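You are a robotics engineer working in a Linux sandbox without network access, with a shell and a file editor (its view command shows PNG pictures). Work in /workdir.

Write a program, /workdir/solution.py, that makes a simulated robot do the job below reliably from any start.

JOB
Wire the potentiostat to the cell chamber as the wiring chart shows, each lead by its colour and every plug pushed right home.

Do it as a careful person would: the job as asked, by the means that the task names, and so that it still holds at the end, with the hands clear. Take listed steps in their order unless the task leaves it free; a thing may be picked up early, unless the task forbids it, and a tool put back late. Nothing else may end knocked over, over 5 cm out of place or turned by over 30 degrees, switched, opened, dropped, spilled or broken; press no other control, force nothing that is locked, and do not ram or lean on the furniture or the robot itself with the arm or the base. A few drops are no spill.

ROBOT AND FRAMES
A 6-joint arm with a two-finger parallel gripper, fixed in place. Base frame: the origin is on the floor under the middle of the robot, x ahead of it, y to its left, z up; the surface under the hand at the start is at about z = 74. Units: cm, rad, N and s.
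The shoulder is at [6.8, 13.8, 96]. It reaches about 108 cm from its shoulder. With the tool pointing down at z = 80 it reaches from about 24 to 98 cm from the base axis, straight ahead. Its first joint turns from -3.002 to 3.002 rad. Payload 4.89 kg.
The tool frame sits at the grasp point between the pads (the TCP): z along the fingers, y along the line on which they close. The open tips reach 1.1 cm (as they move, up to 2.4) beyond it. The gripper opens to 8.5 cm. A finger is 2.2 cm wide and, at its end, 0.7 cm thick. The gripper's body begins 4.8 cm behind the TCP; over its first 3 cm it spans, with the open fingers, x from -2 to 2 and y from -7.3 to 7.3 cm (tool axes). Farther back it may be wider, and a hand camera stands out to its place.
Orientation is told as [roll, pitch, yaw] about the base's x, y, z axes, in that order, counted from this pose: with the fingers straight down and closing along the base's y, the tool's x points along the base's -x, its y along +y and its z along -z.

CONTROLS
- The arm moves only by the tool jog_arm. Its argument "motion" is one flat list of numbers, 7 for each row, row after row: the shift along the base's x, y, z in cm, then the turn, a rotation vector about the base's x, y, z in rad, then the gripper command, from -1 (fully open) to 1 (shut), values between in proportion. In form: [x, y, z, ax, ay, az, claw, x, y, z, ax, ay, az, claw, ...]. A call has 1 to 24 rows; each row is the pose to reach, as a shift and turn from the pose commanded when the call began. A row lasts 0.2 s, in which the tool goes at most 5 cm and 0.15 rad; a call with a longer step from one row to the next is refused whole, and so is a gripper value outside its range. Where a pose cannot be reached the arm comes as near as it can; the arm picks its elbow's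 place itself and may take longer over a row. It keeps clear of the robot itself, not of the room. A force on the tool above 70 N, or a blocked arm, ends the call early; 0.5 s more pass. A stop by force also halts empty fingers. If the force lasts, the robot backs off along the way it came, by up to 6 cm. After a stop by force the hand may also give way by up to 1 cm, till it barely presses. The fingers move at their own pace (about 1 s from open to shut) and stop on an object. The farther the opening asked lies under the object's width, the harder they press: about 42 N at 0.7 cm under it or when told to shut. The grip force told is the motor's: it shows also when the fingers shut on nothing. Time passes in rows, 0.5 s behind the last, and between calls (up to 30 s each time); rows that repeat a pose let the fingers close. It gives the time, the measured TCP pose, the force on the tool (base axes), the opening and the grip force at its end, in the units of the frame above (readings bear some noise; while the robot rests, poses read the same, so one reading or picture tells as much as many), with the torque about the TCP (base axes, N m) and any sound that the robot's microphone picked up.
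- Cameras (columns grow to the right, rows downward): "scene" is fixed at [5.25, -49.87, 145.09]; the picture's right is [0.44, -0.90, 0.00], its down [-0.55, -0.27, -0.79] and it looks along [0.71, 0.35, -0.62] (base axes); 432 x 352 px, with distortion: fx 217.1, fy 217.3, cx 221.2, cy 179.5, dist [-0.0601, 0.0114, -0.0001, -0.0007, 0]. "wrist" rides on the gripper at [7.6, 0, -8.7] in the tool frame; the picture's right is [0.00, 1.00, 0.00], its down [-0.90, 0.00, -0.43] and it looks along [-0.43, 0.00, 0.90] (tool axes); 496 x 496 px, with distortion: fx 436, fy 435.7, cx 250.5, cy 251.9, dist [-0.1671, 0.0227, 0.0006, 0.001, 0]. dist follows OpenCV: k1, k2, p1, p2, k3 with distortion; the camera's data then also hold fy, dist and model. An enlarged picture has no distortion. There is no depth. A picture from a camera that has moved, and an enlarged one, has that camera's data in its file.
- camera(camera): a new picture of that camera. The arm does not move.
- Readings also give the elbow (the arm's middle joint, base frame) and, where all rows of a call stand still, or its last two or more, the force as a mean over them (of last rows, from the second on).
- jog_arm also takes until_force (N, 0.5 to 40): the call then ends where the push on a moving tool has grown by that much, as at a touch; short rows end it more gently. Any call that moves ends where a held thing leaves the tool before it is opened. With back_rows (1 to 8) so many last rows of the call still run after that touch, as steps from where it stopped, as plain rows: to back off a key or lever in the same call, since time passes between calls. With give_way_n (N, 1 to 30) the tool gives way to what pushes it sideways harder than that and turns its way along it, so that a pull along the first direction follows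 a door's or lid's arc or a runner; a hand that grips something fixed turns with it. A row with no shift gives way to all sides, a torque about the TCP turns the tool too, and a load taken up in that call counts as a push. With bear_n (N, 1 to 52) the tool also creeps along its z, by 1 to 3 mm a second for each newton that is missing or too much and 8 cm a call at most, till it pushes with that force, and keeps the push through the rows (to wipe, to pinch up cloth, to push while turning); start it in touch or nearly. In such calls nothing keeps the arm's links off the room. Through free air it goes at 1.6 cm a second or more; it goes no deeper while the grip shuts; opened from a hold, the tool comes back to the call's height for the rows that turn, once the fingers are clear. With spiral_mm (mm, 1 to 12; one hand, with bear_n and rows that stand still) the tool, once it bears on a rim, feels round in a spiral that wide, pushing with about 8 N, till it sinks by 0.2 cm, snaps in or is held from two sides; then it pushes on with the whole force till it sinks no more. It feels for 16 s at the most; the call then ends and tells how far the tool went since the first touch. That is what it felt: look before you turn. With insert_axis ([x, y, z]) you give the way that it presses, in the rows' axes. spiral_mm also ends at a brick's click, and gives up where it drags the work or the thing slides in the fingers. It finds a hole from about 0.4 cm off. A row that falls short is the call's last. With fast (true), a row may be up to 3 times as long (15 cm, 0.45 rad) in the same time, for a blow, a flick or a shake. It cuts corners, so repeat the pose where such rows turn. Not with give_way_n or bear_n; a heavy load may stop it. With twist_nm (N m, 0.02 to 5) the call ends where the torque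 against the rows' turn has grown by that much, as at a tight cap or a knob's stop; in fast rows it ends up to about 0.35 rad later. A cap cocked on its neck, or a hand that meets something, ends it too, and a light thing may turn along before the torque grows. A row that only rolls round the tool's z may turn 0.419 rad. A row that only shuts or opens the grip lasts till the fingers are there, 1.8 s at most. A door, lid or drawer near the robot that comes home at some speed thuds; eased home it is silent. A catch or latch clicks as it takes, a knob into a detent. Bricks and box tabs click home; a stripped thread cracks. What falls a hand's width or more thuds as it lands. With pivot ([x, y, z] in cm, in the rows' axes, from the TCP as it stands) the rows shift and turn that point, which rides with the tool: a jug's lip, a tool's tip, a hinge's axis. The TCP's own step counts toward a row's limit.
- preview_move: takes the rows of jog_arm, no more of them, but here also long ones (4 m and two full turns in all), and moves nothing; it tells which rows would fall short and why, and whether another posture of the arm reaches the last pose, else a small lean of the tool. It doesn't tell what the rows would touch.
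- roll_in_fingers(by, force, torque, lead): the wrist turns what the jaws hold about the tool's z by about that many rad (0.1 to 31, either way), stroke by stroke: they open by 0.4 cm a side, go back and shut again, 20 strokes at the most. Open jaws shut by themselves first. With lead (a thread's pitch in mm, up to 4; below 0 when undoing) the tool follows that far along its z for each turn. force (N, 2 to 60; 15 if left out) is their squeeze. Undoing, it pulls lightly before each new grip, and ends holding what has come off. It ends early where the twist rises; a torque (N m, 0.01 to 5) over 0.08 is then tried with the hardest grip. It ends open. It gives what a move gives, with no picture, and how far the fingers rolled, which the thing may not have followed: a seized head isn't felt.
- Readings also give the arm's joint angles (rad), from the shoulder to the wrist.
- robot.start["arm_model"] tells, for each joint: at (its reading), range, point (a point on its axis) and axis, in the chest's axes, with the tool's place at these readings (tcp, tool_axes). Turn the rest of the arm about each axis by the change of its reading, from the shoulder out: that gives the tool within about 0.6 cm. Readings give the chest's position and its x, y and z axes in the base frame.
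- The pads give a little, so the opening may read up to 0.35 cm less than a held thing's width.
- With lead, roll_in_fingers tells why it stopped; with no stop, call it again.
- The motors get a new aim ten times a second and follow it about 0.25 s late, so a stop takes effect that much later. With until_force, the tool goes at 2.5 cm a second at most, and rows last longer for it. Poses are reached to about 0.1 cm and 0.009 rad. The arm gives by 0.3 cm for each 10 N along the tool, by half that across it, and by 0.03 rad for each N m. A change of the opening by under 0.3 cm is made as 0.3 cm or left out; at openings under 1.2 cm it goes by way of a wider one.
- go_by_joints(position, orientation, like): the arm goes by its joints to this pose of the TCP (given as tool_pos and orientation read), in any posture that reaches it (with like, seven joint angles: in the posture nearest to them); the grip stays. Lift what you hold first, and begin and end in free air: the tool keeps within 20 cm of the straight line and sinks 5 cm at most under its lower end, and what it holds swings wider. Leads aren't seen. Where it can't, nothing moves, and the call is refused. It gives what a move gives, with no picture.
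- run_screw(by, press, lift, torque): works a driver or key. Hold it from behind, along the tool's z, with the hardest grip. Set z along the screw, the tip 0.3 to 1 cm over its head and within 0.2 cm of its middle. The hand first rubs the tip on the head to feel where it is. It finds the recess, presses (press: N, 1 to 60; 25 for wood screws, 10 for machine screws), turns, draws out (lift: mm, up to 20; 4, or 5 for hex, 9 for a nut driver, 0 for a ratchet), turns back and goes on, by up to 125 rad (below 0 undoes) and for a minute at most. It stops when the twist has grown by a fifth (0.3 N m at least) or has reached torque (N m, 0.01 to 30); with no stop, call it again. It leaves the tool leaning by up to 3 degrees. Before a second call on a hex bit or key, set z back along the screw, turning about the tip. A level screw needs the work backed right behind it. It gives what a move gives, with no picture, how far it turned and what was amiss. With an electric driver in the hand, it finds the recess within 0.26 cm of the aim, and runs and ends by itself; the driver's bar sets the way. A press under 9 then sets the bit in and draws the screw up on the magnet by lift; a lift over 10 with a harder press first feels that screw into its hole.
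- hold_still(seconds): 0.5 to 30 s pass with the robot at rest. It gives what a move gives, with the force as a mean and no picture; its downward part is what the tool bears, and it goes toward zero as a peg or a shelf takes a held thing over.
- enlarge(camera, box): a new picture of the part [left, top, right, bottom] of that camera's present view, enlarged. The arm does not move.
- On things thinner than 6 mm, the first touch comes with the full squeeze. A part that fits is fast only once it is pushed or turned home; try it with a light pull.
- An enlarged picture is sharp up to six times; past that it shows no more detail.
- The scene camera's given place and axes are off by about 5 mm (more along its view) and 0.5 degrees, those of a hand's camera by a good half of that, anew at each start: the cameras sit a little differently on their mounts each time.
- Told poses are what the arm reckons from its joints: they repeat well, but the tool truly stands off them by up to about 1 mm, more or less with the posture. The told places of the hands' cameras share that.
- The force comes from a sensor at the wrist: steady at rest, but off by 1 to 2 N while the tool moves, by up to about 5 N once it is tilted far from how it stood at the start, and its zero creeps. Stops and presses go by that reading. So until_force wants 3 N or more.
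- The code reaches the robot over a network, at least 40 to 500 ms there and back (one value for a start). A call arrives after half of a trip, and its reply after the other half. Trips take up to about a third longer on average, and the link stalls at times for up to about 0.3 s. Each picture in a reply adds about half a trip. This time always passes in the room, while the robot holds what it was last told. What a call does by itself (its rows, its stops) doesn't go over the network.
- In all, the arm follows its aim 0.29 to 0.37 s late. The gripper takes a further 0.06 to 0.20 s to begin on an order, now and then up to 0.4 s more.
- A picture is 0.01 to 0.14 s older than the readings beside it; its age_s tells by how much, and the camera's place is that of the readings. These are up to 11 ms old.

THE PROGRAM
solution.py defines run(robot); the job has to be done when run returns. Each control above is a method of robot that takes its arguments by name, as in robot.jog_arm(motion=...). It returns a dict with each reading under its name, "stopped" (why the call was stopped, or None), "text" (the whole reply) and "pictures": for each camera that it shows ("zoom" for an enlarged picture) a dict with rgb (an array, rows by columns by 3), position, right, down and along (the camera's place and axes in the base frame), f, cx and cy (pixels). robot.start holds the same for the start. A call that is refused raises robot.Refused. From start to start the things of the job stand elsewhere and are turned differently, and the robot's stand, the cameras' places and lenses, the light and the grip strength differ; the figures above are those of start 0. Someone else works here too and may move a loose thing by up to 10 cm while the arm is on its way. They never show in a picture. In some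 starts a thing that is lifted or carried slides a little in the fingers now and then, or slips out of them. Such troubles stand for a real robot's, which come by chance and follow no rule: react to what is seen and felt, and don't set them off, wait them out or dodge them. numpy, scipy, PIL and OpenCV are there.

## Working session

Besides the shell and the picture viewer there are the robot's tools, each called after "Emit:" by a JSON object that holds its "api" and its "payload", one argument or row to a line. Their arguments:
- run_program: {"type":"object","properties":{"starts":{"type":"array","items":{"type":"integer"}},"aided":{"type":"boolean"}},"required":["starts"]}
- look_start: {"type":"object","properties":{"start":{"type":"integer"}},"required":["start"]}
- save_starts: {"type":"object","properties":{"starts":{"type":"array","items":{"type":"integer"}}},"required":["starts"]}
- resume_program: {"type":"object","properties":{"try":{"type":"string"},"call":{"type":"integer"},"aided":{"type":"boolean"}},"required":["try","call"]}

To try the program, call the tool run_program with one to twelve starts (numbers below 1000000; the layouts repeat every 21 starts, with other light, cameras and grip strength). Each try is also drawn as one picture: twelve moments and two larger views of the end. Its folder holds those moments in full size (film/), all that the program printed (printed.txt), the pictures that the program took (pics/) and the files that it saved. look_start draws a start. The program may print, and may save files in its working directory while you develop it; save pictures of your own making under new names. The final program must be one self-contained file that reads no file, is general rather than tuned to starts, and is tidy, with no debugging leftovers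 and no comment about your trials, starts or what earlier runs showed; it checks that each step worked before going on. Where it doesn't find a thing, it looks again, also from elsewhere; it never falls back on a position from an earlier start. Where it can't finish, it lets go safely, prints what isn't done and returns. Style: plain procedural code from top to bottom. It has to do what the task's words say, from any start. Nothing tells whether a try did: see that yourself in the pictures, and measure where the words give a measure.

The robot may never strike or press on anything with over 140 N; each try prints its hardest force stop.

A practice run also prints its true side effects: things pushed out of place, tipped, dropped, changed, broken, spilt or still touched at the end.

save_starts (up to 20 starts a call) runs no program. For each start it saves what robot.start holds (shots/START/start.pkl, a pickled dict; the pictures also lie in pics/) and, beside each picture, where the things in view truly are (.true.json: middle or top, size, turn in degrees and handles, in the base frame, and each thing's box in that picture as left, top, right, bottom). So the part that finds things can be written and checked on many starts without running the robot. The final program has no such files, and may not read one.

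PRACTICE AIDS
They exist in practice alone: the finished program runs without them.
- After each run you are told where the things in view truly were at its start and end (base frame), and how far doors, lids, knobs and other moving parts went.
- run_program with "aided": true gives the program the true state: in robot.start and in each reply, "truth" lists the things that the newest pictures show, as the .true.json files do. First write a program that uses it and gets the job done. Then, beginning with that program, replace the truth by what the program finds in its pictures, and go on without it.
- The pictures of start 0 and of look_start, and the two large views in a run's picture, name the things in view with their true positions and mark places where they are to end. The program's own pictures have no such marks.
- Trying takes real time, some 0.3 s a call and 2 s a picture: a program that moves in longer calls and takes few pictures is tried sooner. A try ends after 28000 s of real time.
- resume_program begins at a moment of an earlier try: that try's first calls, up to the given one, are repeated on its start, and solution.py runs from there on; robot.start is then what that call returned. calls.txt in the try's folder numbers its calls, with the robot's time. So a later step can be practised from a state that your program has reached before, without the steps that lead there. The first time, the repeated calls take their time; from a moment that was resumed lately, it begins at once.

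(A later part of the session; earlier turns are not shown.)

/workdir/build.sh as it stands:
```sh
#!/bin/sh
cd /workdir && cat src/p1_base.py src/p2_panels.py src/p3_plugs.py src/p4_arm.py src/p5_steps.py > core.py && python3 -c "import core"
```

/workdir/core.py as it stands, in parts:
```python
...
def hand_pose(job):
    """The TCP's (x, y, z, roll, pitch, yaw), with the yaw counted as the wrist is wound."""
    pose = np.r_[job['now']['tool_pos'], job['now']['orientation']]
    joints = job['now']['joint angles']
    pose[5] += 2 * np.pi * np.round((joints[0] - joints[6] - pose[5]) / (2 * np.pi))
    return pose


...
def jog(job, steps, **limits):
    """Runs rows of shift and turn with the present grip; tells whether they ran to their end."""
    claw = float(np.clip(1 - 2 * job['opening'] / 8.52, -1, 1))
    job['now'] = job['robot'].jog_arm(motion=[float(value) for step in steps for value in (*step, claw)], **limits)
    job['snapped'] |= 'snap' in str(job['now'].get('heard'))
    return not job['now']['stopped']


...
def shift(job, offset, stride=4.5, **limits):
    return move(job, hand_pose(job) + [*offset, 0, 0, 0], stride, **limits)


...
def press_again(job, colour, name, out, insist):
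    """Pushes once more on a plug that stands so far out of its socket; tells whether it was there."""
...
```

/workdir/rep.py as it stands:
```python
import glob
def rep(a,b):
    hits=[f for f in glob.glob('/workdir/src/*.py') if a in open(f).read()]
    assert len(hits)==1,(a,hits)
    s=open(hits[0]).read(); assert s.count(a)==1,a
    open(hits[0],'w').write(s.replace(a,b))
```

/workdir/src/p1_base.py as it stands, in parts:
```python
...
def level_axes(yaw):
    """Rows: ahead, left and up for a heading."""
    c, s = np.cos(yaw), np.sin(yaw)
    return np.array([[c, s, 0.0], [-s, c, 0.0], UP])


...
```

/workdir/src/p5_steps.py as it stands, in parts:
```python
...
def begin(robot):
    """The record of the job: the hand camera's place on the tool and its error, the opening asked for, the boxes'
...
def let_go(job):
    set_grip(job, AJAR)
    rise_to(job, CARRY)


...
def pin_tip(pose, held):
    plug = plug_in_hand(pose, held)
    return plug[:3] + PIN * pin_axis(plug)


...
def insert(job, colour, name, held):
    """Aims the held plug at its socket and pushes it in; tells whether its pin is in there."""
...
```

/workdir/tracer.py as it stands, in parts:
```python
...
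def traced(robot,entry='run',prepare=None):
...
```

```bash
cd /workdir && sed -n '868,925p' runs/029_start144/log.txt | cut -c1-190; echo ......; sed -n '458,500p' runs/029_start144/log.txt | cut -c1-190
```

```text
  #398 t870 1  [51.75, 6.27, 78.99] [-0.005, 0.005, -0.089] F[0.3, 0.2, 0.1] w2.52
  #399 t872 2  [52.29, 6.26, 86.46] [0.002, -0.003, -0.089] F[-0.3, 0.3, -0.9] w2.52
< wire_lead  = None
> check_plugs [potentiostat]
  > face_panel [potentiostat]
    #400 t874 6  [61.58, 30.68, 91.72] [-0.003, -0.298, -0.002] F[-0.4, -0.9, -0.2] w8.44
    > check_box [potentiostat]
      #401 camera wrist 
      < follow_box [view#401, array(1330,), [68.345, 30.689, 0.001], 0.900] = [[68.408, 30.702, -0.005], 0.975]
    < check_box  = True
  < face_panel  = [67.345, 30.689, 77.0]
  #402 enlarge wrist [84, 41, 419, 376]
  > seating [view#402, yellow, potentiostat]
  < seating  = -0.150
  > seating [view#402, red, potentiostat]
  < seating  = -0.150
  > seating [view#402, white, potentiostat]
  < seating  = 0.650
  > seating [view#402, blue, potentiostat]
  < seating  = -0.150
  > seating [view#402, green, potentiostat]
  < seating  = -0.150
  > press_again [white, potentiostat, 0.650, True]
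    > grip_seated [white, potentiostat, 0.650]
      #403 t876 3  [65.75, 30.67, 86.5] [0.004, -0.009, -0.002] F[-0.1, 0.0, -0.6] w2.48
      #404 t880 16 {'until_force': '8'} [65.78, 30.7, 79.0] [-0.002, -0.004, -0.002] F[-0.2, -0.2, 0.0] w2.48
      #405 t882 1  [65.78, 30.66, 78.99] [-0.003, -0.004, -0.004] F[-0.4, -2.2, 0.0] w1.24
    < grip_seated  = [2.0, 0.0, -2.0, 0.0, 0.0]
    > push_home [[2.0, 0.0, -2.0, 0.0, 0.0], [68.408, 30.702, 77.0], -0.005]
      #406 t882 1  [65.78, 30.66, 78.99] [-0.003, -0.004, -0.004] F[-0.3, -2.5, -0.2] w1.24
      #407 t886 13 {'until_force': '18'} [66.42, 30.67, 79.01] [-0.005, 0.007, -0.007] F[-1.0, -1.0, -0.6] w1.24 STOP stopped in row 13: the force on the tool changed by as much as was asked
      < push [[1.0, -0.005, 0.0], 1.220, 18] = None
    < push_home  = None
  < press_again  = True
  #408 t887 1  [66.47, 30.75, 78.95] [0.0, 0.0, -0.005] F[-0.5, -0.1, -0.3] w2.52
  #409 t888 2  [66.44, 30.74, 86.55] [0.0, 0.0, -0.005] F[0.1, 0.0, -0.3] w2.52
< check_plugs  = False
> check_plugs [chamber]
  > face_panel [chamber]
    #410 t890 7  [47.2, 10.29, 91.64] [0.002, -0.298, -0.091] F[-0.1, -0.7, -0.2] w8.48
    > check_box [chamber]
      #411 camera wrist 
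      < follow_box [view#411, array(1330,), [54.01, 9.699, -0.09], 0.900] = [[54.01, 9.711, -0.088], 0.930]
    < check_box  = True
  < face_panel  = [53.014, 9.788, 77.0]
  #412 enlarge wrist [82, 42, 418, 378]
  > seating [view#412, yellow, chamber]
  < seating  = -0.050
  > seating [view#412, red, chamber]
  < seating  = 0.250
  > seating [view#412, white, chamber]
  < seating  = -0.050
  > seating [view#412, blue, chamber]
  < seating  = -0.100
  > seating [view#412, green, chamber]
  < seating  = -0.100
  > press_again [red, chamber, 0.250, False]
    > grip_seated [red, chamber, 0.250]
......
  #207 t461 1  [65.74, 30.63, 79.32] [0.003, 0.019, -0.005] F[-0.2, 0.4, -0.3] w2.52
  #208 t462 2  [65.73, 30.61, 86.47] [0.002, 0.019, -0.005] F[-0.1, 0.5, -0.2] w2.52
  > check_plugs [potentiostat]
    > face_panel [potentiostat]
      #209 t464 3  [61.62, 30.68, 91.71] [0.0, -0.302, -0.002] F[0.2, -0.7, -0.6] w8.52
      > check_box [potentiostat]
        #210 camera wrist 
        < follow_box [view#210, array(1330,), [68.358, 30.664, -0.001], 0.900] = [[68.395, 30.677, -0.003], 0.975]
      < check_box  = True
    < face_panel  = [67.358, 30.666, 77.0]
    #211 enlarge wrist [82, 39, 418, 375]
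    > seating [view#211, yellow, potentiostat]
    < seating  = -0.150
    > seating [view#211, red, potentiostat]
    < seating  = -0.150
    > seating [view#211, white, potentiostat]
    < seating  = 0.650
    > press_again [white, potentiostat, 0.650, True]
      > grip_seated [white, potentiostat, 0.650]
        #212 t466 3  [65.71, 30.69, 86.45] [-0.003, 0.0, 0.0] F[0.4, 0.2, 0.0] w2.52
        #213 t470 15 {'until_force': '8'} [65.79, 30.75, 79.02] [-0.002, -0.003, 0.0] F[0.5, -0.1, -0.2] w2.52
        #214 t471 1  [65.79, 30.63, 78.97] [0.002, -0.009, -0.003] F[0.3, -0.4, -0.1] w1.24
      < grip_seated  = [2.0, 0.0, -2.0, 0.0, 0.0]
      > push_home [[2.0, 0.0, -2.0, 0.0, 0.0], [68.395, 30.677, 77.0], -0.003]
        #215 t472 1  [65.81, 30.65, 78.99] [-0.007, 0.0, -0.005] F[-1.3, -1.4, 0.8] w1.24
        #216 t475 12 {'until_force': '18'} [66.01, 30.61, 79.0] [-0.002, 0.003, -0.004] F[-0.4, 0.3, -0.3] w1.24 STOP stopped in row 11: the force on the tool changed by as much as was asked
        < push [[1.0, -0.003, 0.0], 1.185, 18] = None
      < push_home  = None
      #217 t476 1  [65.67, 30.64, 78.98] [-0.002, -0.005, -0.005] F[3.1, 0.1, -0.1] w1.24
      #218 t477 1  [66.03, 30.65, 79.04] [-0.007, 0.012, -0.005] F[-25.4, -4.2, 6.0] w1.24
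    < press_again  = True
    #219 t479 1  [66.04, 30.64, 79.03] [-0.007, 0.009, -0.005] F[0.1, -0.3, 0.0] w2.52
    #220 t480 2  [66.85, 30.71, 86.49] [0.0, 0.002, -0.005] F[0.2, -0.2, -0.5] w2.52
  < check_plugs  = False
  > find_plugs [white, 1]
    #221 t483 12  [40.26, -10.3, 106.57] [0.002, 0.091, 0.002] F[0.5, 0.3, -0.8] w8.48
    #222 camera wrist 
    < plugs_near [view#222, white, [48.4, -10.323, 74.6], 28] = [plan, [[1.000, [47.206, -6.177, 74.6, -1.403, 0.0]]]]
    #223 enlarge wrist [236, 165, 375, 304]
    > plugs_in_close_view [view#223, white, [46.956, -4.698, 74.6]]
      < plugs_near [view#223, white, [46.956, -4.698, 74.6], 6] = [plan, [[1.000, [47.294, -5.859, 74.6, -1.403, 0.0]]]]
      < right_way_round [view#223, [47.294, -5.859, 74.6, -1.403, 0.0]] = [[47.33, -6.153, 74.553, -1.403, 0.0], 0.786]
    < plugs_in_close_view  = [plan, [[47.33, -6.153, 74.553, -1.403, 0.0]]]
```

```bash
cd /workdir && n=$(grep -n "> unplug" runs/029_start121/log.txt | cut -d: -f1); sed -n "$((n-105)),$((n+25))p" runs/029_start121/log.txt | cut -c1-210
```

```text
    > push_home [[2.0, 0.0, -2.0, 0.0, 0.0], [63.143, 26.155, 77.0], 0.147]
      #163 t350 1  [61.07, 25.78, 78.96] [-0.002, -0.004, 0.152] F[0.2, -0.5, 0.0] w1.22
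      #164 t352 7 {'until_force': '18'} [61.09, 25.78, 78.97] [-0.001, 0.0, 0.152] F[-1.0, 0.1, -0.3] w1.22 STOP stopped in row 7: the force on the tool changed by as much as was asked; the commanded pose now l
      < push [[0.989, 0.146, 0.0], 0.697, 18] = None
    < push_home  = None
  < press_again  = True
  #165 t353 1  [61.19, 25.83, 78.98] [0.007, -0.009, 0.152] F[0.3, 0.1, -0.5] w2.55
  #166 t354 2  [61.11, 25.82, 86.44] [0.007, -0.009, 0.152] F[0.2, 0.1, -0.5] w2.55
< wire_lead  = None
> wire_lead [white]
  > find_plugs [white, 2]
    #167 t357 10  [36.89, -2.5, 106.62] [0.0, 0.093, 0.0] F[0.1, 0.0, 0.3] w8.53
    #168 camera wrist 
    < plugs_near [view#168, white, [45.11, -2.46, 74.6], 28] = [plan, [[1.000, [42.552, 1.686, 74.6, -2.903, 0.0]], [1.000, [43.544, -2.543, 74.6, -2.933, 0.0]]]]
    #169 enlarge wrist [225, 169, 364, 308]
    > plugs_in_close_view [view#169, white, [44.01, 2.04, 74.6]]
      < plugs_near [view#169, white, [44.01, 2.04, 74.6], 6] = [plan, [[1.000, [43.452, -2.514, 74.6, -2.903, 0.0]], [1.000, [42.552, 1.786, 74.6, -2.903, 0.0]]]]
      < right_way_round [view#169, [43.452, -2.514, 74.6, -2.903, 0.0]] = [[43.311, -2.535, 74.576, -2.923, 0.0], 0.746]
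      < right_way_round [view#169, [42.552, 1.786, 74.6, -2.903, 0.0]] = [[42.346, 1.783, 74.576, -2.923, 0.0], 0.756]
    < plugs_in_close_view  = [plan, [[43.311, -2.535, 74.576, -2.923, 0.0], [42.346, 1.783, 74.576, -2.923, 0.0]]]
  < find_plugs  = [[[43.311, -2.535, 74.576, -2.923, 0.0], plan], [[42.346, 1.783, 74.576, -2.923, 0.0], plan]]
  < best_plug [[[[43.311, -2.535, 74.576, -2.923, 0.0], plan], [[42.346, 1.783, 74.576, -2.923, 0.0], plan]], []] = [42.346, 1.783, 74.576, -2.923, 0.0]
  > take_plug [white, [42.346, 1.783, 74.576, -2.923, 0.0]]
    > view_plug [white, [42.346, 1.783, 74.576, -2.923, 0.0]]
      #170 t363 20  [45.02, -2.64, 88.43] [-0.009, 0.009, -2.786] F[0.2, 0.1, -0.5] w2.52
      #171 t364 1  [45.34, -2.66, 87.45] [0.005, 0.005, -2.923] F[0.6, -0.5, 0.3] w2.52
      #172 enlarge wrist [53, 113, 256, 316]
      #173 t365 2  [44.31, 2.13, 86.56] [0.002, -0.003, -2.923] F[0.4, -0.2, -0.8] w2.52
      #174 enlarge wrist [139, 111, 355, 327]
      < plugs_near [view#174, white, [43.81, 2.108, 74.576], 6] = [plan, [[1.000, [43.352, -2.647, 74.6, -2.903, 0.0]], [1.000, [42.352, 1.653, 74.6, -2.903, 0.0]]]]
      < locate_plug [[view#172, view#174], [42.352, 1.653, 74.6, -2.903, 0.0]] = [[42.235, 1.658, 74.322, -2.923, 0.0], 0.765]
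    < view_plug  = [plan, [42.285, 1.654, 74.461, -2.923, 0.0]]
    #175 t367 1  [44.26, 2.18, 84.98] [-0.002, -0.004, -2.923] F[0.1, -0.1, 0.1] w2.52
    #176 t371 17 {'until_force': '8'} [44.23, 2.04, 76.6] [0.0, 0.003, -2.923] F[0.5, -0.1, 0.4] w2.52
    #177 t372 1  [44.23, 2.04, 76.6] [0.0, 0.003, -2.923] F[0.5, -0.3, 0.5] w1.22
  < take_plug  = [1.989, 0.0, -2.213, 0.0, 0.003]
  > hoist []
    #178 t374 1 {'until_force': '8'} [44.23, 2.06, 78.57] [0.0, 0.003, -2.923] F[0.9, 0.0, -1.3] w1.22
    #179 t380 7 {'until_force': '8'} [38.15, 2.03, 90.51] [0.0, 0.003, -2.923] F[0.9, -1.1, -1.9] w1.22
    #180 t394 20 {'until_force': '8'} [38.06, 2.03, 121.22] [0.0, -0.012, -2.924] F[-1.1, -0.5, -6.9] w1.22 STOP stopped in row 17: the force on the tool changed by as much as was asked; the commanded pose now 
    #181 t403 20 {'until_force': '22'} [58.02, -4.54, 121.41] [0.003, -0.89, -0.349] F[1.6, 0.5, -3.5] w1.22
    #182 t409 7 {'until_force': '22'} [57.96, -4.55, 134.93] [-0.003, -0.899, -0.344] F[1.6, -0.2, -3.7] w1.22
    #183 t418 11 {'until_force': '22'} [38.07, 2.03, 134.04] [0.0, -0.002, -0.361] F[1.0, -0.3, -0.6] w1.22
  < hoist  = True
  > lay_out [white, potentiostat]
    #184 t420 5  [47.74, -1.16, 133.99] [-0.002, 0.005, 0.142] F[0.4, 0.0, -0.2] w1.22
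    > clear_spot [white, [40.508, -2.284]]
      #185 camera wrist 
    < clear_spot  = [40.51, -2.284]
    #186 t421 3  [47.73, -1.23, 127.99] [-0.002, -0.004, 0.15] F[0.4, -0.5, -0.5] w1.22
    #187 t422 2  [47.77, -1.23, 125.05] [0.0, -0.001, 0.142] F[0.8, 0.1, 0.3] w1.22
    #188 t427 17  [53.0, 28.27, 111.4] [0.005, 0.002, 0.15] F[0.2, -0.2, -0.1] w1.22
    #189 t430 12  [52.97, 28.31, 88.68] [-0.005, -0.004, 0.15] F[-0.5, -0.5, 0.1] w1.22
  < lay_out  = True
  > insert [white, potentiostat, [1.989, 0.0, -2.213, 0.0, 0.003]]
    #190 t432 5 {'until_force': '10'} [53.06, 28.27, 88.67] [0.005, -0.696, 0.147] F[1.5, 0.4, -3.5] w1.22
    > check_box [potentiostat]
      #191 camera wrist 
      < follow_box [view#191, array(1330,), [62.615, 29.716, 0.147], 0.900] = [[62.603, 29.716, 0.147], 0.946]
    < check_box  = True
    #192 t434 5  [55.57, 28.64, 85.16] [-0.002, -0.005, 0.148] F[0.1, 0.0, 0.4] w1.22
    #193 t437 13 {'until_force': '6'} [57.1, 28.92, 79.19] [-0.002, 0.005, 0.149] F[0.5, 0.0, 0.2] w1.22
    > sight_pin [white, potentiostat, [1.989, 0.0, -2.213, 0.0, 0.003]]
      #194 enlarge wrist [124, 244, 376, 496]
      < find_socket [view#194, [62.603, 29.716, 77.0], 0.147, 0.500] = [[62.596, 29.763, 76.972], 0.894]
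    < sight_pin  = [[2.181, 0.103, -2.055, 0.0, 0.027], [62.562, 29.758, 77.0]]
    > start_pin [[2.181, 0.103, -2.055, 0.0, 0.027], [62.562, 29.758, 77.0], 0.147]
      #195 t440 3 {'until_force': '9'} [58.31, 29.05, 79.13] [-0.002, 0.021, 0.142] F[0.0, 0.0, 0.4] w1.22
      #196 t441 1 {'until_force': '9'} [58.31, 29.05, 79.12] [-0.002, 0.021, 0.142] F[0.0, 0.4, 0.2] w1.22
      #197 t446 24 {'until_force': '9'} [60.12, 29.3, 79.06] [0.0, 0.026, 0.143] F[-0.4, 0.2, -0.1] w1.22 STOP stopped in row 22: the force on the tool changed by as much as was asked; the commanded pose now li
      < push [[0.989, 0.146, 0.0], 2.500, 9] = None
    < start_pin  = [2.181, 0.103, -2.055, 0.0, 0.027]
    > push_home [[2.181, 0.103, -2.055, 0.0, 0.027], [62.562, 29.758, 77.0], 0.147]
      #198 t448 1  [60.13, 29.26, 79.06] [0.007, 0.024, 0.15] F[-0.6, -0.1, 0.0] w1.22
      #199 t450 10 {'until_force': '18'} [60.62, 29.34, 79.03] [0.007, 0.026, 0.15] F[-12.0, -2.1, 3.3] w1.22 HEARD snap
      < push [[0.989, 0.146, 0.0], 0.948, 18] = None
    < push_home  = None
  < insert  = True
  #200 t452 1  [60.62, 29.34, 79.03] [0.007, 0.026, 0.15] F[0.0, 0.4, 0.3] w2.55
  #201 t453 2  [61.05, 29.37, 86.49] [0.007, 0.015, 0.15] F[0.3, 0.3, -0.3] w2.55
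  > press_again [white, potentiostat, 0]
    > grip_seated [white, potentiostat, 0]
      #202 t454 1  [60.6, 29.43, 86.52] [-0.004, 0.0, 0.15] F[-0.1, 0.4, -0.8] w2.55
      #203 t458 16 {'until_force': '8'} [60.66, 29.44, 78.98] [-0.003, 0.0, 0.141] F[0.3, 0.2, 0.6] w2.52
      #204 t459 1  [60.66, 29.39, 78.96] [-0.003, 0.002, 0.139] F[0.4, -2.4, 0.2] w1.22
    < grip_seated  = [2.0, 0.0, -2.0, 0.0, 0.0]
    > push_home [[2.0, 0.0, -2.0, 0.0, 0.0], [62.603, 29.716, 77.0], 0.147]
      #205 t460 1  [60.65, 29.38, 78.94] [0.003, -0.007, 0.146] F[0.4, -1.6, 0.7] w1.22
      #206 t462 6 {'until_force': '18'} [60.66, 29.38, 78.94] [0.003, -0.003, 0.148] F[-1.0, -0.7, 0.9] w1.22 STOP stopped in row 6: the force on the tool changed by as much as was asked; the commanded pose now
      < push [[0.989, 0.146, 0.0], 0.600, 18] = None
    < push_home  = None
  < press_again  = True
  #207 t464 1  [60.67, 29.38, 78.97] [0.004, -0.012, 0.148] F[0.7, 0.3, 0.6] w2.52
  #208 t465 2  [60.69, 29.37, 86.49] [0.004, -0.012, 0.148] F[0.4, 0.1, -0.5] w2.52
  > find_plugs [white, 1]
    #209 t468 11  [32.27, -2.31, 106.61] [-0.002, 0.103, 0.004] F[0.2, 0.0, 0.0] w8.53
    #210 camera wrist 
    < plugs_near [view#210, white, [40.51, -2.284, 74.6], 28] = [plan, [[1.000, [46.108, -1.672, 74.6, -2.093, 0.0]], [0.728, [49.719, 4.685, 74.6, -1.283, 0.0]]]]
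    #211 enlarge wrist [202, 243, 333, 374]
    > plugs_in_close_view [view#211, white, [46.856, -0.372, 74.6]]
      < plugs_near [view#211, white, [46.856, -0.372, 74.6], 6] = [plan, [[1.000, [45.997, -1.815, 74.6, -2.123, 0.0]]]]
      < right_way_round [view#211, [45.997, -1.815, 74.6, -2.123, 0.0]] = [[46.089, -1.614, 74.667, -2.083, 0.0], 0.740]
    < plugs_in_close_view  = [plan, [[46.089, -1.614, 74.667, -2.083, 0.0]]]
  < find_plugs  = [[[46.089, -1.614, 74.667, -2.083, 0.0], plan]]
  < best_plug [[[[46.089, -1.614, 74.667, -2.083, 0.0], plan]], []] = None
  > unplug [white, potentiostat]
    > face_panel [potentiostat]
      #212 t472 10  [55.88, 28.62, 91.73] [0.0, -0.295, 0.143] F[0.5, 0.2, -1.1] w8.53
      > check_box [potentiostat]
        #213 camera wrist 
        < follow_box [view#213, array(1330,), [62.603, 29.716, 0.147], 0.900] = [[62.603, 29.741, 0.147], 0.972]
      < check_box  = True
    < face_panel  = [61.614, 29.569, 77.0]
    > grip_seated [white, potentiostat, 0]
      #214 t473 3  [60.6, 29.46, 86.43] [0.004, -0.008, 0.15] F[1.2, 0.3, 0.0] w2.48
      #215 t477 15 {'until_force': '8'} [60.65, 29.49, 79.0] [0.004, -0.01, 0.15] F[0.5, -0.2, 0.5] w2.48
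      #216 t478 1  [60.67, 29.38, 78.99] [-0.005, -0.003, 0.149] F[0.5, -2.4, 0.2] w1.22
    < grip_seated  = [2.0, 0.0, -2.0, 0.0, 0.0]
    #217 t481 10 {'until_force': '25'} [57.72, 29.1, 78.97] [-0.002, -0.004, 0.15] F[0.6, 0.3, -0.3] w1.22 HEARD pop
  < unplug  = [2.0, 0.0, -2.0, 0.0, 0.0]
  > hoist []
    #218 t483 1 {'until_force': '8'} [57.71, 29.02, 80.98] [-0.002, -0.005, 0.15] F[0.5, 0.3, -0.6] w1.22
    #219 t490 9 {'until_force': '8'} [43.86, 29.11, 90.48] [0.0, 0.002, 0.15] F[0.8, 0.1, -0.4] w1.22
    #220 t507 20 {'until_force': '8'} [43.89, 29.06, 130.04] [0.0, 0.002, 0.152] F[0.5, 0.2, -0.2] w1.22
    #221 t509 2 {'until_force': '8'} [43.93, 29.12, 134.0] [0.0, 0.002, 0.15] F[0.5, -0.5, -0.2] w1.22
  < hoist  = True
  > lay_out [white, potentiostat]
    #222 t512 13  [47.74, -1.16, 134.03] [0.002, -0.003, 0.145] F[0.3, 0.5, 0.1] w1.22
    > clear_spot [white, [40.508, -2.259]]
      #223 camera wrist 
    < clear_spot  = [40.51, -2.259]
```

```bash
cd /workdir && sed -n '440,458p' runs/029_start144/log.txt | cut -c1-190; cat > solution.py <<'EOF'
import sys; sys.path.insert(0,'/workdir')
import numpy as np
from tracer import traced
def prep(core,robot,log):
    r=robot.camera(camera='wrist')
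    class R:
        start=dict(robot.start,pictures=r['pictures'])
        def __getattr__(self,n): return getattr(robot,n)
    job=core.begin(R()); job['opening']=core.SHUT
    held=np.array([2.0,0,-2.0,0,0]); yaw=-0.003; left=core.level_axes(yaw)[1]
    here=core.hand_pose(job); pivot=(core.pin_tip(here,held)-here[:3]).tolist()
    for t in (0.02,0.02,-0.02,-0.02,-0.02,-0.02,0.02,0.02):
        core.jog(job,[[0,0,0,*t*left]]*2,pivot=pivot)
    core.let_go(job)
def run(robot): traced(robot,prepare=prep)
EOF
```

```text
    #199 t446 13 {'until_force': '6'} [62.78, 30.6, 79.07] [0.004, -0.003, 0.002] F[0.5, 0.1, 0.1] w1.24
    > sight_pin [white, potentiostat, [1.979, 0.0, -2.149, 0.0, 0.002]]
      #200 enlarge wrist [125, 243, 377, 496]
      < find_socket [view#200, [68.358, 30.664, 77.0], -0.001, 0.500] = [[68.358, 30.652, 77.048], 0.914]
    < sight_pin  = [[2.056, 0.068, -2.12, -0.005, 0.012], [68.415, 30.652, 77.0]]
    > start_pin [[2.056, 0.068, -2.12, -0.005, 0.012], [68.415, 30.652, 77.0], -0.001]
      #201 t449 3 {'until_force': '9'} [64.15, 30.62, 79.19] [-0.002, 0.002, 0.002] F[0.0, 0.4, -0.8] w1.24
      #202 t450 1 {'until_force': '9'} [64.18, 30.67, 79.06] [0.0, 0.014, -0.005] F[0.2, 0.4, -0.2] w1.24
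      #203 t453 24 {'until_force': '9'} [64.88, 30.66, 79.19] [0.0, 0.017, -0.005] F[0.0, 0.2, 0.3] w1.24 STOP stopped in row 10: the force on the tool changed by as much as was asked; the c
      < push [[1.0, -0.001, 0.0], 2.500, 9] = None
      #204 t456 3 {'bear_n': '10', 'spiral_mm': '6', 'insert_axis': '[1.000, -0.001, 0.000]'} [65.72, 30.62, 79.35] [0.002, 0.036, -0.003] F[-1.5, 0.5, -0.6] w1.24 STOP stopped in row 3: it 
    < start_pin  = [2.056, 0.068, -2.12, -0.005, 0.016]
    > push_home [[2.056, 0.068, -2.12, -0.005, 0.016], [68.415, 30.652, 77.0], -0.001]
      #205 t457 1  [65.69, 30.62, 79.31] [0.002, 0.023, -0.004] F[-1.8, 0.3, 1.4] w1.24
      #206 t460 14 {'until_force': '18'} [65.75, 30.63, 79.31] [-0.002, 0.026, -0.005] F[-0.7, 0.7, -0.7] w1.24 STOP stopped in row 9: the force on the tool changed by as much as was asked; 
      < push [[1.0, -0.001, 0.0], 1.319, 18] = None
    < push_home  = None
  < insert  = True
  #207 t461 1  [65.74, 30.63, 79.32] [0.003, 0.019, -0.005] F[-0.2, 0.4, -0.3] w2.52
```

Emit:
{"api": "resume_program", "payload": {
  "try": "029_start144",
  "call": 218,
  "aided": true
}}

```text
start 144: the program ran to its end; ended at 489 s after 11 calls; force stops 0; side effects: none; picture: runs/030_start144/film.png
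truly, at the start (base frame, cm): yellow lead middle [73.8, 57.4, 74.4]; yellow plug middle [61.6, 66.8, 74.6], turned -116.0 degrees; yellow plug middle [59.2, 62.6, 74.6], turned -117.0 degrees; blue lead middle [75.7, 58.4, 74.3]; blue plug middle [60.8, 57.1, 74.6], turned -83.0 degrees; blue plug middle [61.1, 53.0, 74.6], turned -83.0 degrees; red lead middle [78.6, 51.1, 74.4]; red plug middle [64.1, 48.5, 74.6], turned -70.0 degrees; red plug middle [64.3, 43.9, 74.6], turned -69.0 degrees; white lead middle [63.4, -0.4, 74.2]; white plug middle [48.0, -0.2, 74.6], turned -83.0 degrees; white plug middle [48.6, -4.6, 74.6], turned -83.0 degrees; green lead middle [79.3, -23.4, 74.2]; green plug middle [64.3, -20.2, 74.6], turned -94.0 degrees; green plug middle [64.0, -24.6, 74.6], turned -94.0 degrees; cell chamber middle [60.2, 17.6, 77.9], turned -96.0 degrees
truly, at the end (base frame, cm): yellow lead middle [47.4, 16.3, 75.0]; yellow plug middle [52.7, 2.5, 77.0], turned 85.0 degrees; yellow plug middle [67.7, 23.3, 77.0], turned 90.0 degrees; blue lead middle [74.7, 58.2, 74.2]; blue plug middle [58.9, 55.6, 74.6], turned -73.0 degrees; blue plug middle [61.1, 53.0, 74.6], turned -83.0 degrees; red lead middle [47.8, 26.0, 74.9]; red plug middle [53.9, 16.8, 77.0], turned 85.0 degrees; red plug middle [67.7, 26.9, 77.0], turned 90.0 degrees; white lead middle [48.9, 18.2, 75.4]; white plug middle [67.7, 30.5, 77.0], turned 90.0 degrees; green lead middle [79.3, -23.4, 74.2]; green plug middle [64.3, -20.2, 74.6], turned -94.0 degrees; potentiostat middle [74.5, 30.5, 77.6], turned -90.0 degrees; cell chamber middle [59.6, 9.1, 77.9], turned -95.0 degrees; wiring chart middle [95.4, 13.3, 90.2], turned -84.0 degrees
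```

```bash
cd /workdir && cp core.py solution.py; cut -c1-260 runs/030_start144/log.txt
```

```text
#1 camera wrist 
#2 t478 2 {'pivot': '[3.776, -0.033, -2.045]'} [66.13, 30.64, 79.03] [-0.005, 0.033, -0.007] F[-24.3, -5.7, 3.8] w1.24
#3 t480 2 {'pivot': '[3.776, -0.033, -2.045]'} [66.17, 30.65, 79.03] [-0.01, 0.049, -0.009] F[-24.6, -5.7, 3.6] w1.24
#4 t481 2 {'pivot': '[3.776, -0.033, -2.045]'} [66.27, 30.66, 78.97] [-0.01, 0.035, -0.005] F[-20.3, -4.8, 2.5] w1.24
#5 t482 2 {'pivot': '[3.776, -0.033, -2.045]'} [66.57, 30.63, 78.89] [-0.004, 0.005, -0.002] F[-7.6, -2.9, -0.3] w1.24 HEARD snap
#6 t483 2 {'pivot': '[3.776, -0.033, -2.045]'} [66.58, 30.64, 78.84] [-0.009, -0.011, -0.002] F[-5.8, -2.4, -0.1] w1.24
#7 t484 2 {'pivot': '[3.776, -0.033, -2.045]'} [66.58, 30.64, 78.77] [-0.006, -0.033, -0.003] F[-5.4, -2.7, 0.4] w1.24
#8 t485 2 {'pivot': '[3.776, -0.033, -2.045]'} [66.62, 30.64, 78.82] [-0.005, -0.016, -0.007] F[-6.6, -2.3, 0.1] w1.24
#9 t486 2 {'pivot': '[3.776, -0.033, -2.045]'} [66.63, 30.66, 78.88] [-0.007, 0.003, -0.007] F[-4.8, -1.8, -0.3] w1.24
#10 t488 1  [66.63, 30.66, 78.88] [-0.007, 0.003, -0.007] F[0.2, 0.3, -0.3] w2.52
#11 t489 2  [66.84, 30.69, 86.68] [0.0, -0.004, -0.007] F[0.7, 0.3, -0.6] w2.52
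```

```bash
cd /workdir && python3 - <<'EOF'
from rep import rep
rep('''    if insist and not job['snapped']:
        # A box that slides away under a slow push stands up to a brisk one.
        shift(job, -0.5 * level_axes(yaw)[0], 0.5)
        shift(job, 1.3 * level_axes(yaw)[0], 1.5)
    return True
''','''    if insist and not job['snapped']:
        work_in(job, held, yaw)
    return True
''')
rep('''def face_panel(job, name):''','''def work_in(job, held, yaw):
    """Pushes briskly on a plug that sticks, so that its box can't creep away, and rocks it while the push lasts."""
    inward, left, _ = level_axes(yaw)
    shift(job, -0.5 * inward, 0.5)
    shift(job, 1.3 * inward, 1.5)
    if not job['snapped']:
        tip = pin_tip(hand_pose(job), held) - hand_pose(job)[:3]
        tilts = -0.04 * np.sin(np.arange(1, 25) * np.pi / 8)
        jog(job, [[0, 0, 0, *tilt * left] for tilt in tilts], pivot=tip.tolist())


def face_panel(job, name):''')
EOF
./build.sh && awk 'length>120' core.py | wc -l; cat > solution.py <<'EOF'
import sys; sys.path.insert(0,'/workdir')
import numpy as np
from tracer import traced
def prep(core,robot,log):
    r=robot.camera(camera='wrist')
    class R:
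        start=dict(robot.start,pictures=r['pictures'])
        def __getattr__(self,n): return getattr(robot,n)
    job=core.begin(R()); job['opening']=core.SHUT
    held=np.array([2.0,0,-2.0,0,0]); yaw=-0.003
    core.work_in(job,held,yaw)
    core.let_go(job)
    # the same on a plug that is already home
    job['boxes']={'potentiostat':np.array([68.395,30.677,-0.003]),'chamber':np.array([54.01,9.711,-0.088])}
    for c,n in (('red','potentiostat'),('yellow','chamber')):
        core.press_again(job,c,n,0,True); core.let_go(job)
def run(robot): traced(robot,prepare=prep)
EOF
```

```text
0
```

Emit:
{"api": "resume_program", "payload": {
  "try": "029_start144",
  "call": 216,
  "aided": true
}}

```text
start 144: the program ran to its end; ended at 528 s after 26 calls; force stops 0; side effects: none; picture: runs/031_start144/film.png
truly, at the start (base frame, cm): yellow lead middle [73.8, 57.4, 74.4]; yellow plug middle [61.6, 66.8, 74.6], turned -116.0 degrees; yellow plug middle [59.2, 62.6, 74.6], turned -117.0 degrees; blue lead middle [75.7, 58.4, 74.3]; blue plug middle [60.8, 57.1, 74.6], turned -83.0 degrees; blue plug middle [61.1, 53.0, 74.6], turned -83.0 degrees; red lead middle [78.6, 51.1, 74.4]; red plug middle [64.1, 48.5, 74.6], turned -70.0 degrees; red plug middle [64.3, 43.9, 74.6], turned -69.0 degrees; white lead middle [63.4, -0.4, 74.2]; white plug middle [48.0, -0.2, 74.6], turned -83.0 degrees; white plug middle [48.6, -4.6, 74.6], turned -83.0 degrees; green lead middle [79.3, -23.4, 74.2]; green plug middle [64.3, -20.2, 74.6], turned -94.0 degrees; green plug middle [64.0, -24.6, 74.6], turned -94.0 degrees; cell chamber middle [60.2, 17.6, 77.9], turned -96.0 degrees
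truly, at the end (base frame, cm): yellow lead middle [47.6, 16.3, 75.0]; yellow plug middle [53.1, 2.3, 77.0], turned 86.0 degrees; yellow plug middle [67.7, 23.3, 77.0], turned 90.0 degrees; blue lead middle [74.7, 58.2, 74.2]; blue plug middle [58.9, 55.6, 74.6], turned -73.0 degrees; blue plug middle [61.1, 53.0, 74.6], turned -83.0 degrees; red lead middle [47.8, 25.9, 74.9]; red plug middle [54.0, 16.7, 77.0], turned 87.0 degrees; red plug middle [67.7, 26.9, 77.0], turned 89.0 degrees; white lead middle [49.0, 18.2, 75.4]; white plug middle [47.1, -5.5, 74.7], turned 11.0 degrees; white plug middle [67.7, 30.5, 77.0], turned 90.0 degrees; green lead middle [79.3, -23.4, 74.2]; cell chamber middle [59.8, 9.1, 77.9], turned -93.0 degrees; potentiostat middle [74.5, 30.5, 77.6], turned -90.0 degrees; wiring chart middle [95.4, 13.3, 90.2], turned -84.0 degrees
```

```bash
cd /workdir && cp core.py solution.py; cut -c1-200 runs/031_start144/log.txt; diff tmp/final_027.py solution.py
```

```text
#1 camera wrist 
> work_in [[2.0, 0.0, -2.0, 0.0, 0.0], -0.003]
  #2 t476 1  [65.67, 30.65, 79.0] [-0.002, -0.005, -0.005] F[3.1, -0.7, -0.6] w1.24
  #3 t477 1  [66.09, 30.62, 79.0] [-0.007, 0.01, -0.005] F[-24.4, -5.4, 5.8] w1.24
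  #4 t483 24 {'pivot': '[3.780, -0.033, -2.038]'} [66.61, 30.67, 78.96] [-0.007, -0.001, -0.005] F[-5.8, -2.5, 0.6] w1.24 HEARD snap
< work_in  = None
#5 t484 1  [66.6, 30.66, 78.95] [-0.007, -0.003, -0.005] F[0.1, 0.0, -0.2] w2.52
#6 t486 2  [66.84, 30.67, 86.56] [0.0, -0.001, -0.005] F[-0.1, 0.3, -0.2] w2.52
> press_again [red, potentiostat, 0, True]
  > grip_seated [red, potentiostat, 0]
    #7 t487 1  [66.34, 27.08, 86.54] [0.001, -0.001, -0.004] F[0.4, 0.3, -0.2] w2.52
    #8 t491 16 {'until_force': '8'} [66.43, 27.09, 78.95] [-0.007, -0.005, -0.005] F[0.4, 0.1, 0.3] w2.52
    #9 t492 1  [66.43, 27.04, 78.94] [-0.009, -0.005, 0.002] F[0.2, -2.2, 0.4] w1.24
  < grip_seated  = [2.0, 0.0, -2.0, 0.0, 0.0]
  > push_home [[2.0, 0.0, -2.0, 0.0, 0.0], [68.384, 27.077, 77.0], -0.003]
    #10 t493 1  [66.43, 27.05, 78.95] [0.002, -0.005, -0.008] F[-2.2, -2.1, 0.7] w1.24
    #11 t496 6 {'until_force': '18'} [66.45, 27.05, 78.97] [0.005, 0.002, -0.01] F[-2.4, -2.9, 0.1] w1.24 STOP stopped in row 6: the force on the tool changed by as much as was asked; the commanded po
    < push [[1.0, -0.003, 0.0], 0.600, 18] = None
  < push_home  = None
  > work_in [[2.0, 0.0, -2.0, 0.0, 0.0], -0.003]
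    #12 t496 1  [66.29, 27.05, 78.93] [0.005, -0.016, -0.003] F[8.7, -1.5, 0.3] w1.24
    #13 t497 1  [66.47, 27.05, 78.95] [0.002, 0.012, -0.005] F[-26.4, -6.0, 6.1] w1.24
    #14 t503 24 {'pivot': '[3.776, -0.015, -2.045]'} [66.5, 27.05, 78.87] [0.002, 0.014, -0.007] F[-22.2, -4.3, 2.1] w1.24
  < work_in  = None
< press_again  = True
#15 t505 1  [66.51, 27.03, 78.78] [0.003, 0.016, -0.005] F[0.4, 0.1, -0.3] w2.52
#16 t506 2  [67.27, 27.11, 86.63] [0.009, -0.003, -0.005] F[-0.1, -0.3, -1.1] w2.52
> press_again [yellow, chamber, 0, True]
  > grip_seated [yellow, chamber, 0]
    #17 t509 7  [51.47, 2.76, 86.52] [-0.003, -0.012, -0.087] F[0.1, -0.2, 0.0] w2.52
    #18 t513 16 {'until_force': '8'} [51.39, 2.65, 78.98] [-0.003, -0.003, -0.085] F[0.7, -0.3, 0.5] w2.52
    #19 t514 1  [51.38, 2.65, 78.98] [-0.003, -0.003, -0.085] F[0.5, 0.1, 0.7] w1.24
  < grip_seated  = [2.0, 0.0, -2.0, 0.0, 0.0]
  > push_home [[2.0, 0.0, -2.0, 0.0, 0.0], [53.377, 2.539, 77.0], -0.088]
    #20 t515 1  [51.39, 2.67, 78.99] [0.003, 0.002, -0.093] F[0.9, 0.1, 0.1] w1.24
    #21 t517 6 {'until_force': '18'} [51.48, 2.64, 79.0] [0.0, 0.003, -0.091] F[-0.2, 0.0, -0.1] w1.24 STOP stopped in row 6: the force on the tool changed by as much as was asked; the commanded pose 
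    < push [[0.996, -0.088, 0.0], 0.600, 18] = None
  < push_home  = None
  > work_in [[2.0, 0.0, -2.0, 0.0, 0.0], -0.088]
    #22 t518 1  [51.26, 2.66, 78.93] [0.003, -0.005, -0.093] F[8.0, -2.8, 0.4] w1.24
    #23 t519 1  [51.81, 2.58, 78.97] [0.001, 0.016, -0.091] F[-15.4, -2.1, 2.1] w1.24
    #24 t525 24 {'pivot': '[3.752, -0.340, -2.061]'} [51.87, 2.55, 78.92] [0.002, 0.014, -0.089] F[-13.9, -2.4, 1.2] w1.24
  < work_in  = None
< press_again  = True
#25 t526 1  [51.87, 2.55, 78.93] [0.002, 0.015, -0.088] F[0.4, -0.1, -0.1] w2.52
#26 t528 2  [52.3, 2.59, 86.61] [0.002, 0.0, -0.094] F[0.7, -0.2, -0.6] w2.52
61c61
< # again either, one that snapped in, and one that snapped in and was also pressed again or snapped at that press.
---
> # again either, one that snapped in, and one that has snapped in and was pressed again after a picture.
997a998,1008
> def work_in(job, held, yaw):
>     """Pushes briskly on a plug that sticks, so that its box can't creep away, and rocks it while the push lasts."""
>     inward, left, _ = level_axes(yaw)
>     shift(job, -0.5 * inward, 0.5)
>     shift(job, 1.3 * inward, 1.5)
>     if not job['snapped']:
>         tip = pin_tip(hand_pose(job), held) - hand_pose(job)[:3]
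>         tilts = -0.04 * np.sin(np.arange(1, 25) * np.pi / 8)
>         jog(job, [[0, 0, 0, *tilt * left] for tilt in tilts], pivot=tip.tolist())
> 
> 
1027,1029c1038
<         # A box that slides away under a slow push stands up to a brisk one.
<         shift(job, -0.5 * level_axes(yaw)[0], 0.5)
<         shift(job, 1.3 * level_axes(yaw)[0], 1.5)
---
>         work_in(job, held, yaw)
1090c1099,1103
<             if not job['snapped']:
---
>             if job['snapped']:
>                 # The snap comes a hair short of home, so a fresh grip presses the plug the rest of the way.
>                 press_again(job, colour, name, 0, insist=False)
>                 let_go(job)
>             else:
```

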